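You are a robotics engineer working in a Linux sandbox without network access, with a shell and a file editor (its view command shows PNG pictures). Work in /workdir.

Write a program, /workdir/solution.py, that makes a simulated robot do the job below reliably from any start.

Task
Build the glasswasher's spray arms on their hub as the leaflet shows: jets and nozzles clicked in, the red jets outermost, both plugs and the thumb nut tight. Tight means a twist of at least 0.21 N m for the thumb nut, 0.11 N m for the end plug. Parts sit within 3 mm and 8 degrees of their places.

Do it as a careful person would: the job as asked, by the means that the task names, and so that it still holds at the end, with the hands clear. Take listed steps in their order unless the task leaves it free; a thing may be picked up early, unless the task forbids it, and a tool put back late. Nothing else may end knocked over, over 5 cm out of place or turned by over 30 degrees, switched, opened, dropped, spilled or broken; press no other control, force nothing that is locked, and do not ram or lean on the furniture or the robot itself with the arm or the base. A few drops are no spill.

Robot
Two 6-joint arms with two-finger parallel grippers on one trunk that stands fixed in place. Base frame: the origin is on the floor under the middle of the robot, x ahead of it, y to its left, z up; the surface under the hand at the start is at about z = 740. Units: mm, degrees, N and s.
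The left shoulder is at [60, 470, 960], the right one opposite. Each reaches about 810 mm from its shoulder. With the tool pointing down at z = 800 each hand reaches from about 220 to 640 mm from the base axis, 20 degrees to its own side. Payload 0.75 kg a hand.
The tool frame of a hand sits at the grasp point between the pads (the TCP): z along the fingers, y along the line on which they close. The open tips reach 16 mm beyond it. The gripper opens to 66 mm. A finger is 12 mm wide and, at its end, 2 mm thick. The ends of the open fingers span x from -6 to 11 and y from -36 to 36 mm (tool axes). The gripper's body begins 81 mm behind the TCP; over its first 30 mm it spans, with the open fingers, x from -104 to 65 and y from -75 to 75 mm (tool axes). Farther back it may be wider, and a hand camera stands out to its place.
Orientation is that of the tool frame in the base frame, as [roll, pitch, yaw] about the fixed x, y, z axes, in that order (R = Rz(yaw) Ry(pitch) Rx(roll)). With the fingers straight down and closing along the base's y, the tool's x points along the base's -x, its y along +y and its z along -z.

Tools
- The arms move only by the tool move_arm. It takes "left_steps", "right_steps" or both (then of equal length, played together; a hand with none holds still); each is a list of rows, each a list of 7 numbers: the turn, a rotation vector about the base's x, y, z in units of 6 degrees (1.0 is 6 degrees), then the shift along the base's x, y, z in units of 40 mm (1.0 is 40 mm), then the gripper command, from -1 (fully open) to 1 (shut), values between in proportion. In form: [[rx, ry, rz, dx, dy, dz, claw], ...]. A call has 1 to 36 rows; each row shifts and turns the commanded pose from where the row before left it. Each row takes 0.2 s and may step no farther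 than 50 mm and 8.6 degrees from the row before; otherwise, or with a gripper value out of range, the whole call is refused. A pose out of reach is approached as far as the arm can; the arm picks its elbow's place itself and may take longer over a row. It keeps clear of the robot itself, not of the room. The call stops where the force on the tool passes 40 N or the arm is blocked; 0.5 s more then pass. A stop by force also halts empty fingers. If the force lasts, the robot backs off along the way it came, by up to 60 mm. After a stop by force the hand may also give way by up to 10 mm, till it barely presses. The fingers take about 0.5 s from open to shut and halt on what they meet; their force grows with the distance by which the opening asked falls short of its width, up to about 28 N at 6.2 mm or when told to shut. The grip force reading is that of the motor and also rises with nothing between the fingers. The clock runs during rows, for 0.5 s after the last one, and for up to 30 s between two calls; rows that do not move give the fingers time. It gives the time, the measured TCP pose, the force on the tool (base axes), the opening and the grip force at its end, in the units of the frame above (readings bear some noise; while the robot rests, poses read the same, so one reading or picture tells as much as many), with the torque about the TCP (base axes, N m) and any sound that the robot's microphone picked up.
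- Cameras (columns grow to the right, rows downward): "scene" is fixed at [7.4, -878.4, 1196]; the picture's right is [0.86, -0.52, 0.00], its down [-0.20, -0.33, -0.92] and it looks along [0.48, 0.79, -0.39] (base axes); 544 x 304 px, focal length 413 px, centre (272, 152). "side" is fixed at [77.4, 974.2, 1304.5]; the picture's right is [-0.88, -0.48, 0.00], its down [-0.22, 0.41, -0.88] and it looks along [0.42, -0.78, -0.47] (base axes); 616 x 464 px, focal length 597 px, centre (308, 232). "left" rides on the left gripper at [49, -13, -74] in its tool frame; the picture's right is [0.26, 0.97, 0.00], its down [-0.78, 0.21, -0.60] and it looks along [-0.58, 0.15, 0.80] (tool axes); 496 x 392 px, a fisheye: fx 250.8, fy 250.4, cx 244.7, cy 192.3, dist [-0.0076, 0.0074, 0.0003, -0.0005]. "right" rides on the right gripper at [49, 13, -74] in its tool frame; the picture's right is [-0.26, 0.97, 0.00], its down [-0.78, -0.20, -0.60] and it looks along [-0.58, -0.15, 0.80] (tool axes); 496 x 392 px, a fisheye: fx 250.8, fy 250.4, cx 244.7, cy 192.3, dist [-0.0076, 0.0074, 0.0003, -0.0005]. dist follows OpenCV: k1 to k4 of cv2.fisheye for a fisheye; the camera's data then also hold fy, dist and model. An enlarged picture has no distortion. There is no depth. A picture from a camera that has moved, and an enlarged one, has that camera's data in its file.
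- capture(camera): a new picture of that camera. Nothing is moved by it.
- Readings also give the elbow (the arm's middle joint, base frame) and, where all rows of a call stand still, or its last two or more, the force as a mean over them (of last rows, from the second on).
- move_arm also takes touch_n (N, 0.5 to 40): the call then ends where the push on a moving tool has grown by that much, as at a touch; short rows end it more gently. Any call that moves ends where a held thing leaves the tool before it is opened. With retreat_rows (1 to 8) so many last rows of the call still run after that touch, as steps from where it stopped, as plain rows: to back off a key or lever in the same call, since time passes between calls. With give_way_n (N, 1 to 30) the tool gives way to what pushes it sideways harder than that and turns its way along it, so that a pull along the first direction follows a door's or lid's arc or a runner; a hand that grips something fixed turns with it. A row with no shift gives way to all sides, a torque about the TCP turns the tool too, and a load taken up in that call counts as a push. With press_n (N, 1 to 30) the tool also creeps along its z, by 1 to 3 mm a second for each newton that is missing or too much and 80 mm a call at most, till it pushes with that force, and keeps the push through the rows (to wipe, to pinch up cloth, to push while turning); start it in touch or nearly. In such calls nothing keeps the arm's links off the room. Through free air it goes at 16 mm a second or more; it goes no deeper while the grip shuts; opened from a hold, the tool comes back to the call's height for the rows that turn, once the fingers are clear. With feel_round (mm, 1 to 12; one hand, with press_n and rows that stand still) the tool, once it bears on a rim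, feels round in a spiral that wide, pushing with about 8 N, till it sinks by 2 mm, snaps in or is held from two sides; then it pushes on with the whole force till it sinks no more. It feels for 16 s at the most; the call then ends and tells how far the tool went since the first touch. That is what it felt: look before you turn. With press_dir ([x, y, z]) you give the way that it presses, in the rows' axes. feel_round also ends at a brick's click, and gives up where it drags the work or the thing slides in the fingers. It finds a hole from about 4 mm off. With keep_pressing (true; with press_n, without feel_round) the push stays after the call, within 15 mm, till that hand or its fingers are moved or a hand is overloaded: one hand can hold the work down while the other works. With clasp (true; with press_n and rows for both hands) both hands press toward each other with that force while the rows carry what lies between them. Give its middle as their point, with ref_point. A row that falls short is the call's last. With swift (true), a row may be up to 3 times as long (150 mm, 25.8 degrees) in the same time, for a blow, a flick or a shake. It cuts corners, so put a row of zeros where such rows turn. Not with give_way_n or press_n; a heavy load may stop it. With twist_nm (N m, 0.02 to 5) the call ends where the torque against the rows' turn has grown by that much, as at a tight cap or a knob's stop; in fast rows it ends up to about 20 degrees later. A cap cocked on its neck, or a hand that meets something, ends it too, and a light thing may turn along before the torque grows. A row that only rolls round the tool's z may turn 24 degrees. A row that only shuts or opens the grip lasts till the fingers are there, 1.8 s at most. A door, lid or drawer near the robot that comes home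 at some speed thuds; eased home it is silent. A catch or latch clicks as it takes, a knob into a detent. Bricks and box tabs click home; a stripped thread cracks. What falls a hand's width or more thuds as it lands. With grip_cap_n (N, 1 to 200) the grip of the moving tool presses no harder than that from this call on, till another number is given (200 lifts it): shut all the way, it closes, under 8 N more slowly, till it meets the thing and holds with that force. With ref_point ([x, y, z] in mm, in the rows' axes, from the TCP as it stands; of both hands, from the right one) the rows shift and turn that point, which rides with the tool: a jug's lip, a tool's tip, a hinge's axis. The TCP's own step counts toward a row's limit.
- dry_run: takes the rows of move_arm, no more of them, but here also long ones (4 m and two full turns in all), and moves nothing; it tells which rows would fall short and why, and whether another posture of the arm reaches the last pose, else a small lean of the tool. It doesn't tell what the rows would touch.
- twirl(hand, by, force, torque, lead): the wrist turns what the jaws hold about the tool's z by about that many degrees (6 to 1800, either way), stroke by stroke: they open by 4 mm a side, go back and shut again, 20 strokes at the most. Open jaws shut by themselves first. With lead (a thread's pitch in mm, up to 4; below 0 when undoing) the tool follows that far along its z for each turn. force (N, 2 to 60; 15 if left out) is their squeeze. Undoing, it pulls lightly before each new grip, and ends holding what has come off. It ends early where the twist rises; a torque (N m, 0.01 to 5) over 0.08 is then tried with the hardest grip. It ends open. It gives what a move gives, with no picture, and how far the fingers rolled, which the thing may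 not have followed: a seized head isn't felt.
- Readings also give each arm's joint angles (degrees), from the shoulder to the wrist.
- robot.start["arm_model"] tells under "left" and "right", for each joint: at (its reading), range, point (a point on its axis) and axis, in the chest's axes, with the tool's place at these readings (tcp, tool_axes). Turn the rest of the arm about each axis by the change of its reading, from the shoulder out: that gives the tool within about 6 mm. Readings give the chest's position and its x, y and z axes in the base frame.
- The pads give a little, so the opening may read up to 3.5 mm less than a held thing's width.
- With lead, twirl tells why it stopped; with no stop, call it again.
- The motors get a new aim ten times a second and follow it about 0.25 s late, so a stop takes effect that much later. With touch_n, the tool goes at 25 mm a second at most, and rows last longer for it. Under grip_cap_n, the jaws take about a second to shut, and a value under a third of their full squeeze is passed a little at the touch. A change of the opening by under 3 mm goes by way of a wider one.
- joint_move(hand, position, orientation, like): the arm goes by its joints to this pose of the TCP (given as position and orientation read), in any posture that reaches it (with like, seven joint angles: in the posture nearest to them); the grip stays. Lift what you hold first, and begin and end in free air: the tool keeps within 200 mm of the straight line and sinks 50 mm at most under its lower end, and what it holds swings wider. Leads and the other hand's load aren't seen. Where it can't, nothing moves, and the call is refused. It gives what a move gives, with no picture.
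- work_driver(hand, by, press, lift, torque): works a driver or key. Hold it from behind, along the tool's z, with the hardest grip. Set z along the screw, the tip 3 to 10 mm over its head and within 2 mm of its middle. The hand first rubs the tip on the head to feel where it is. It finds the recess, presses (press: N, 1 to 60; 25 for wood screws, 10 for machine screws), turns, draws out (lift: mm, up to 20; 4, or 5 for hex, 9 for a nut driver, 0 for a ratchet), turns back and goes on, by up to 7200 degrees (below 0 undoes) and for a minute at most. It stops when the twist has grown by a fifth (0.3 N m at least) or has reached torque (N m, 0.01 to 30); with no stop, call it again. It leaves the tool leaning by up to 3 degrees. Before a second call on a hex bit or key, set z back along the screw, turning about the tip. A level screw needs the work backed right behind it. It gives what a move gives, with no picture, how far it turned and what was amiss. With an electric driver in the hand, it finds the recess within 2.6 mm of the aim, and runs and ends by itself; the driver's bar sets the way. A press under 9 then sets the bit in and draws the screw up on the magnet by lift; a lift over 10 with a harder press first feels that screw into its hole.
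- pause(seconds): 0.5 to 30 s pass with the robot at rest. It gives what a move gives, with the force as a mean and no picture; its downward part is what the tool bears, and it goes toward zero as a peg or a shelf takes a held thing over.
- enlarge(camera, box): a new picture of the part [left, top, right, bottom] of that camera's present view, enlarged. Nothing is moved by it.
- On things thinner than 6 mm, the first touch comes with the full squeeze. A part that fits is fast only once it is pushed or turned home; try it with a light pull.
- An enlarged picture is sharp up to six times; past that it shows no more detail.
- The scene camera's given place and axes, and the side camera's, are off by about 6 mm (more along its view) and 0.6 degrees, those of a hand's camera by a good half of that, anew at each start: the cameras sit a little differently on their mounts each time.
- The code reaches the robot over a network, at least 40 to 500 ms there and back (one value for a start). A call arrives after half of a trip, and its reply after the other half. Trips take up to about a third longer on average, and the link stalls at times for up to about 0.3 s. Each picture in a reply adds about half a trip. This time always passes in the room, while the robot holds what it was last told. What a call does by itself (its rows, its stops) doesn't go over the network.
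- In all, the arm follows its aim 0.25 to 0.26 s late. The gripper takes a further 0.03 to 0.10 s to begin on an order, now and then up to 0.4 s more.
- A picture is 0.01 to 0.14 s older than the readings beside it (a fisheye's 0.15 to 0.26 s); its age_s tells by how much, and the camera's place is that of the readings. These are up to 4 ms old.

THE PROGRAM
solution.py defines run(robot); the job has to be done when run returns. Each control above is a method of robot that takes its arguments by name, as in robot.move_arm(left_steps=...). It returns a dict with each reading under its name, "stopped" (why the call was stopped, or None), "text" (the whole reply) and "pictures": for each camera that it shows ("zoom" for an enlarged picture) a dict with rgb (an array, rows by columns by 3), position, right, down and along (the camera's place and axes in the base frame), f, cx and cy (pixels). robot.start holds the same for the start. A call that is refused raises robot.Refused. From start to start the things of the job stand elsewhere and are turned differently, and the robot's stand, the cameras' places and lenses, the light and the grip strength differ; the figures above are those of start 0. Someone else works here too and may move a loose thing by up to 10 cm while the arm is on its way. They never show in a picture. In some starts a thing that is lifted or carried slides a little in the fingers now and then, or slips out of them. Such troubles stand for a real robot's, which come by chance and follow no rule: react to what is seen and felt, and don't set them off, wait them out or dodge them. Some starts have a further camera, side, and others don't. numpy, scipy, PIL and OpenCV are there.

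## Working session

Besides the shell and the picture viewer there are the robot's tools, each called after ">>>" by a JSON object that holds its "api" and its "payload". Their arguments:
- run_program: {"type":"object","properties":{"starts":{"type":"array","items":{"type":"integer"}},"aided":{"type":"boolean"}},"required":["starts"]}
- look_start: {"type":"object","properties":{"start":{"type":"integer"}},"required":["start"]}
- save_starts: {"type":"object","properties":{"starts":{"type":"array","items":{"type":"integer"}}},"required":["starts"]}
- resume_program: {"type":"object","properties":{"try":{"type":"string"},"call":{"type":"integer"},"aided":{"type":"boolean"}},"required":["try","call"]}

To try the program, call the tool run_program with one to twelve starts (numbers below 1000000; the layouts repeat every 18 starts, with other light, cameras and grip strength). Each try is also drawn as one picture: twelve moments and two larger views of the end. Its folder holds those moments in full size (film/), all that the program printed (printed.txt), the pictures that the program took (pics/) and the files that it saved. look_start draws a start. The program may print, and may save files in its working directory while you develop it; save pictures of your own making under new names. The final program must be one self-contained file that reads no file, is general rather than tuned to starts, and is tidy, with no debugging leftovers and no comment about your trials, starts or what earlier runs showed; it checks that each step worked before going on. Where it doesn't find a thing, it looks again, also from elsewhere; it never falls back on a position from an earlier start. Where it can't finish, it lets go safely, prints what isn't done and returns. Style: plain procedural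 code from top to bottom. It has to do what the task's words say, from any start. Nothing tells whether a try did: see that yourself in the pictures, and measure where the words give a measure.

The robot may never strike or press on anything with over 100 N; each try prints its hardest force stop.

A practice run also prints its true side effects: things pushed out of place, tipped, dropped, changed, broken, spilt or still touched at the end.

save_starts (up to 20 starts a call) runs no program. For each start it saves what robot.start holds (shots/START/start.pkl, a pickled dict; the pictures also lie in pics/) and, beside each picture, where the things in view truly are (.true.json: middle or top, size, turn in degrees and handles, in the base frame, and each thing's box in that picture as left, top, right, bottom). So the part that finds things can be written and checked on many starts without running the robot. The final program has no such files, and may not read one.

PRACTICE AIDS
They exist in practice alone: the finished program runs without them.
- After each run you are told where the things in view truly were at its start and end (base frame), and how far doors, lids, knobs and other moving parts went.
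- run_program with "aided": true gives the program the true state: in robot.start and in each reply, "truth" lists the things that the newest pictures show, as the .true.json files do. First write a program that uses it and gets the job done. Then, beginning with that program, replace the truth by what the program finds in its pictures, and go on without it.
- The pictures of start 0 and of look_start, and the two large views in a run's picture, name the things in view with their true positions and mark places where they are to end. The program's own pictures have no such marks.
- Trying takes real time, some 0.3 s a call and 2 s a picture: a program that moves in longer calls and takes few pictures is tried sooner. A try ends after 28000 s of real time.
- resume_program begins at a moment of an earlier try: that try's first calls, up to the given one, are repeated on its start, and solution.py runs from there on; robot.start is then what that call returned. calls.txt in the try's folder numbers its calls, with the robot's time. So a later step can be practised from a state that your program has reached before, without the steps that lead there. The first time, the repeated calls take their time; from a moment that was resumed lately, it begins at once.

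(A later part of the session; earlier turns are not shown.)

```bash
cd /workdir; cat dev/fin.py
```

```text
import sys,glob,cv2,numpy as np,re
sys.path.insert(0,'/workdir/dev')
run=sys.argv[1]; T=[]
for d in sorted(glob.glob(f'/workdir/runs/{run}_start*'),key=lambda d:int(d.split('start')[-1])):
    f=sorted(glob.glob(d+'/film/11_*.png'))[0]; im=cv2.imread(f); h=cv2.cvtColor(im,cv2.COLOR_BGR2HSV)
    z=sorted(glob.glob(d+'/pics/*_zoom.png'),key=lambda p:int(p.split('/')[-1].split('_')[0]))
    a=cv2.resize(cv2.imread(z[-2]),(400,400)); 
    b=cv2.resize(im,(int(400*im.shape[1]/im.shape[0]),400)); b=cv2.copyMakeBorder(b,0,0,0,max(0,720-b.shape[1]),0)[:,:720]
    t=np.hstack([b,a]); cv2.putText(t,d.split('start')[-1],(5,30),0,1,(0,255,255),2); T.append(t)
for k in range(0,len(T),6):
    P=T[k:k+6]; P+= [0*P[0]]*(6-len(P)); cv2.imwrite(f'/workdir/dev/fin{k//6}.png',np.vstack([np.hstack(P[i:i+2]) for i in (0,2,4)]))
```

```bash
cd /workdir && ls runs | tail -15; d=$(ls -d runs/041_start121); grep -n -i -E "blocked|force" $d/log.txt | head; sed -n 1,70p $d/log.txt | cut -c1-220
```

```text
sv11
sv12
sv13
sv14
sv15
sv16
sv17
sv2
sv3
sv4
sv5
sv6
sv7
sv8
sv9
90: 184.3        move_arm stopped in row 5 (left hand): the arm was blocked; the commanded pose is now the measured one {'stopped in row 5 (left hand)': 'the arm was blocked; the commanded pose is now the measured one'}
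   2.0 SURVEY
   6.2        capture  {'taken': ''}
   6.2        capture  {'taken': ''}
  10.3        capture  {'taken': ''}
  10.3        capture  {'taken': ''}
  14.4        capture  {'taken': ''}
  14.4        capture  {'taken': ''}
  20.7        capture  {'taken': ''}
  20.7        capture  {'taken': ''}
  28.8        capture  {'taken': ''}
  28.8        capture  {'taken': ''}
  34.3        capture  {'taken': ''}
  34.3        capture  {'taken': ''}
  40.8        capture  {'taken': ''}
  40.8        capture  {'taken': ''}
  45.0        capture  {'taken': ''}
  45.0        capture  {'taken': ''}
  51.0        capture  {'taken': ''}
  51.0        capture  {'taken': ''}
  59.2        capture  {'taken': ''}
  59.2        capture  {'taken': ''}
  64.8        capture  {'taken': ''}
  64.8        capture  {'taken': ''}
  64.8 calibration 5922 2752 [-1.8  0.3  0.   4.6 -0.1 -5.1 -1.9 -2.8  1.2 -0.1 -0.3 -0.  -1.1 -0.2 -0.1  2.2  2.3  0.2 -5.9 -3.3  8.5 -0.3 -0.1  0. ] [0.6 1.  1.6 0.2 1.7 3.  2.8 4.1 3.9 0.4 0.4 3.  0.5 1.2 1.8 0.3 1.8 
  64.8 outline table 0.82 [604.  96. 740.]
  64.8 outline mat tray 0.81 [512. 428. 740.]
  64.8 outline steel tray 0.79 [ 510. -232.  742.]
  64.8 outline rack 0.74 [ 442. -230.  741.]
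  64.8 outline hub 0.79 [552. 146. 741.]
  64.8 outline wash arm 0.69 [512. 358. 748.]
  64.8    support 0.78
  64.8 outline rinse arm 0.72 [514. 432. 747.]
  64.8    support 0.79
  64.8 outline scrap screen 0.58 [ 600.  -272.   742.7]
  64.8    support 0.69
  64.8 spots thumb nut [7.2 3.4] [array([628., -30.]), array([ 310., -178.])]
  64.8 spots spacer sleeve [6.5 0. ] [array([482., 482.]), array([482., 612.])]
  64.8 spots thrust washer [9.2 1. ] [array([576., 526.]), array([424., 690.])]
  64.8 spots red jet [8.8 8.  0.2] [array([368.,  92.]), array([400., 690.])]
  64.8 spots blue jet [9.  9.  8.7 8.1 0.8] [array([410.,  94.]), array([ 668., -122.])]
  64.8 spots nozzle [8.7 8.7 7.7 4.4 2.8] [array([ 310., -178.]), array([614., -48.])]
  64.8 outline bearing ring 0.79 [504. 630. 739.]
  64.8    support 0.7
  64.8 spots end plug [7.6 5.6 2. ] [array([ 322., -256.]), array([542., 688.])]
  64.8 CHECKPOINT survey call 35
  64.8 site (np.float64(7.916167775744228), array([450. , 140. , 739.5])) [1.7]
  64.8 LEG None red jet [368.  92. 740.] left [  0.   0. 312.   0.]  to [400. 270. 740.] cost 0.6
  92.4   inspect red jet v 22 [368.6  91.5 740.3] d [ 0.6 -0.5  0.3] tilt 0.62 sup 0.87 0.86
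  94.6       glide [-0.8 -1.2  1.9] F [ 1.2 -0.2  1.3] 
  96.0       glide [0.1 0.1 0.9] F [-0.4  0.7  0.6] 
  97.7   grip 16.5 33.0
  99.3       glide [1.9 0.1 0.2] F [-0.5 -0.1 -2.3] 
 102.4   held v 23 [ 0.1  0.3 -0.1] [-0.3 -0.3 -0. ] sup 0.94 toll 0.0
 104.3       glide [-0.8  0.7  1. ] F [-1.4 -0.2  1.1] 
 105.8       glide [0.6 0.2 1.6] F [-1.4 -0.3  4.2] 
 110.4       glide [ 2.4 -0.7  1.2] F [ 0.2  0.3 -2.9] 
 110.4   inspect red jet v 24 [399.9 269.9 739.3] d [ 0.1 -0.3 -0.4] tilt 0.35 sup 0.86 0.85
 110.4 LEG None blue jet [410.  94. 740.] left [  0.   0. 312.   0.]  to [370. 490. 748.] cost 0.94
 114.7   inspect blue jet v 25 [409.7  93.4 739.9] d [-0.3 -0.6 -0.1] tilt 0.57 sup 0.85 0.85
 116.8       glide [-0.7  0.7 -1.3] F [ 0.4 -0.8  0.5] 
 118.2       glide [-1.4  1.3 -0.7] F [-2.1  3.2  0.8] 
 119.2       glide [ 1.8 -1.7  1.5] F [-4.2  3.4  1.3] 
 120.8   grip 16.5 33.0
 122.5       glide [ 0.1 -0.2  1.8] F [ 0.  -0.3 -2.5] 
 126.7   held v 26 [-0.1  0.5 -0.8] [-0.5  0.4  0. ] sup 0.92 toll 0.0
 128.6       glide [ 1.9 -0.9  1.4] F [-0.2 -0.5  2.4] 
 129.6       glide [1.2 0.3 0.9] F [-0.4 -0.5  1.5] 
 131.0       glide [-0.5  0.7  0.3] F [ 0.1 -0.7  2.7] 
 135.8       glide [1.5 0.7 1. ] F [-0.2  1.1 -3. ] 
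 135.8   inspect blue jet v 27 [369.2 490.3 746.9] d [ 0.3 -0.5  0.5] tilt 0.27 sup 0.93 0.89
```

```bash
cd /workdir && python3 dev/fin.py 041 && python3 - <<'E'
import ast,re
src=open('solution.py').read()
t=ast.parse(src)
names=[]
for n in t.body:
    if isinstance(n,(ast.FunctionDef,ast.ClassDef)): names.append(n.name)
    elif isinstance(n,ast.Assign):
        for x in n.targets:
            for y in ast.walk(x):
                if isinstance(y,ast.Name): names.append(y.id)
    elif isinstance(n,(ast.Import,ast.ImportFrom)):
        for a in n.names: names.append(a.asname or a.name)
for n in names:
    if len(re.findall(r'\b'+re.escape(n)+r'\b',src))<2: print('unused',n)
import collections
print([k for k,v in collections.Counter(names).items() if v>1])
print([l for l in src.splitlines() if re.search(r'DBG|open\(|pickle|log\(|start \d|layout|trial|TODO',l)])
print(max(len(l) for l in src.splitlines()))
E
```

```text
unused run
[]
['    return np.log(rgb.astype(np.float32) + 25)']
137
```

```bash
cd /workdir && sed -n 78,112p runs/041_start121/log.txt | cut -c1-240; grep -n "blocked" solution.py; grep -n -B3 -A60 "^def slide(" solution.py
```

```text
 156.0       glide [-0.8 -0.5 -1.2] F [-0.4 -0.5  0.7] 
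 157.2       glide [-0.5 -0.5  2.1] F [-1.8 -2.5  5. ] 
 161.9       glide [-0.   1.3  0.3] F [ 2.1  2.5 -2. ] 
 161.9   inspect nozzle v 30 [340.1 -61.2 740.1] d [ 0.3 -0.   0.3] tilt 0.55 sup 0.88 0.87
 161.9 LEG None hub [553.5 145.  739.5] left [ 45.   0. 276.   0.] slide to [450.  140.  739.5] cost 2.97
 172.3   inspect hub v 31 [553.9 145.  740.6] d [0.4 0.1 1. ] tilt 0.4 sup 0.59 
 174.9       glide [2.5 1.5 1.7] F [-4.6  1.7  0.6] 
 176.1       glide [1.  1.1 0.3] F [ 1.6 -0.6  1.4] 
 177.5       glide [ 0.6 -0.5  1.2] F [-3.5  1.4  1.5] 
 179.1   grip 35.6 32.9
 181.0       glide [1.7 7.6 0.5] F [19.3 -0.5 -0.1] [-12.   -0.6  -0. ]
 182.7       glide [ 3.5 10.4  0.8] F [19.1  4.5  0.8] [-12.7  -3.6  -0. ]
 184.3        move_arm stopped in row 5 (left hand): the arm was blocked; the commanded pose is now the measured one {'stopped in row 5 (left hand)': 'the arm was blocked; the commanded pose is now the measured one'}
 185.3       glide [10.5  8.8  1.1] F [ 1.1 -1.  -0.6] [-14.1  -7.8  -0. ]
 190.5       glide [-3.2 -2.  -0.2] F [ 3.5 -1.  -1.6] 
 191.9   inspect hub v 32 [486.7 149.4 740.5] d [-18.7  -3.5  -0.1] tilt 0.71 sup 0.62 
 191.9 site (np.float64(6.677365563869253), array([450. , 170. , 740.5])) [1.1]
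 191.9 LEG None hub [486.7 149.4 740.5] left [45.  0. 36.  0.] slide to [450.  170.  740.5] cost 2.06
 201.8   inspect hub v 33 [487.  152.2 740. ] d [ 0.4  2.9 -0.5] tilt 0.59 sup 0.67 
 204.4       glide [-1.5  0.6 -0.7] F [-0.9  1.6  1.4] 
 205.8       glide [ 0.1 -1.4  0.8] F [-2.6  4.   1.9] 
 206.8       glide [ 0.3 -0.9 -0.4] F [ 2.1 -2.1 -0.8] 
 208.4   grip 35.6 32.8
 209.9       glide [-1.2  2.5  0.4] F [ 16.7 -11.1  -0.1] [-10.8   5.2   0. ]
 211.3       glide [-0.2  2.4  0.2] F [15.7 -9.2  1.1] [-10.3   4.2   0. ]
 216.3       glide [ 1.6 -0.8  0.6] F [ 1.   0.5 -2.4] 
 217.9   inspect hub v 34 [451.3 173.3 740.4] d [1.5 0.9 0.4] tilt 0.59 sup 0.65 
 217.9 site (np.float64(5.256945877444823), array([451.3, 173.3, 740.4])) [0.]
 217.9 LEG None red jet [399.9 269.9 739.3] left [  0.   0. 312.   0.]  to [420. 490. 748.] cost 0.61
 224.9   inspect red jet v 35 [400.  269.7 738.9] d [ 0.1 -0.2 -0.4] tilt 0.47 sup 0.9 0.85
 227.0       glide [-0.8 -0.4  0.4] F [0.1 0.4 1.5] 
 228.5       glide [-0.6 -0.6  1.4] F [-0.2 -0.5  1.5] 
 230.1   grip 16.7 32.8
 231.8       glide [ 1.8 -0.1  1.4] F [ 0.  -0.4 -2.5] 
 235.0   held v 36 [ 1.   0.2 -1.1] [ 1.2 -0.   0. ] sup 0.82 toll 0.0
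2101:    """Lowers the held part toward a height, with one push after the other, till it is low enough or blocked."""
2118:        blocked = push > 3 and not has_entered(hand, step) or np.isinf(lower(hand, step, aim, 0, push, wiggle))
2119:        if blocked or has_clicked():
1988-    raise RuntimeError(f"no place was found for the {part.kind}")
1989-
1990-
1991:def slide(leg):
1992-    """Draws the hub by its boss, or a flat part under the fingertips, over the table."""
1993-    hand, thing, shift = leg.hand, leg.part, (leg.goal.place - leg.part.place) * [1, 1, 0]
1994-    if thing is world.hub:
1995-        force, ready = 12 * unit(shift), grasp(hand, handle_of(thing), leg.grip, 7)
1996-    else:
1997-        force, ready = 1.5 * unit(shift) - 4 * UP, reach_in(hand, handle_of(thing), leg.grip) or not back_off(hand)
1998-        ready = ready and glide(hand, true_pose(hand)[0] - 3 * UP, true_pose(hand)[1], 4, force=force * UP)
1999-    if not ready:
2000-        return
2001-    (start, axes), origin, count = true_pose(hand), thing.place, int(norm(shift) / 30) + 1
2002-    for index in range(1, count + 5):
2003-        target = start + shift * min(1, index / count)
2004-        if not glide(hand, target, axes, 9, force=force) or thing is world.hub and not is_gripped(hand):
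2005-            break
2006-        thing.place = origin + (true_pose(hand)[0] - start) * [1, 1, 0]
2007-        miss = (true_pose(hand)[0] - target) * [1, 1, 0]
2008-        if index >= count and miss @ unit(shift) > -5:
2009-            break
2010-        if thing is world.hub:
2011-            force = force - 0.4 * miss
2012-            force *= min(1, 22 / norm(force))
2013-    relax(hand)
2014-    if thing is world.hub and is_gripped(hand):
2015-        set_jaws(hand, 54)
2016-    back_off(hand, HOVER + 25)
2017-    set_jaws(hand, 66)
2018-    if not inspect(hand, thing, 6):
2019-        survey()
2020-    if thing is not world.hub and norm(thing.place - origin) < 10 or thing.shape.small:
2021-        hand.failures.append((start, axes))
2022-
2023-
2024-# ---------------------------------------------------------------- fitting parts
2025-
2026-CLICKING = ("red jet", "blue jet", "nozzle")
2027-TWIST = {"end plug": 0.11, "thumb nut": 0.21}  # N m
2028-THREAD = {"end plug": 4.5, "thumb nut": 8.0}  # mm that are screwed down
2029-MOST_TURN = 3600  # degrees within which a part that is on its thread gets tight
2030-
2031-
2032-def has_clicked():
2033-    """Whether a jet or nozzle was heard to click home in this try, and none to pop out since."""
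2034-    return world.heard.rfind("snap") > world.heard.rfind("pop")
2035-
2036-
2037-def heights_of(step):
2038-    """How far above its seat a part is clear of its carrier, and how far above it the two first fit closely."""
2039-    kind, _, (_, _, height), _ = STEPS[step]
2040-    if SHAPES[kind].stem:
2041-        return SHAPES[kind].stem, SHAPES[kind].stem
2042-    return 152 - height, (54 if height < 54 else 130 if height < 130 else 152) - height
2043-
2044-
2045-def seat_offset(step, part):
2046-    seat = seat_of(step)
2047-    return (part.place - seat.place) @ seat.axes
2048-
2049-
2050-def is_at_seat(part, step):
2051-    return norm(seat_offset(step, part)) < 16
```

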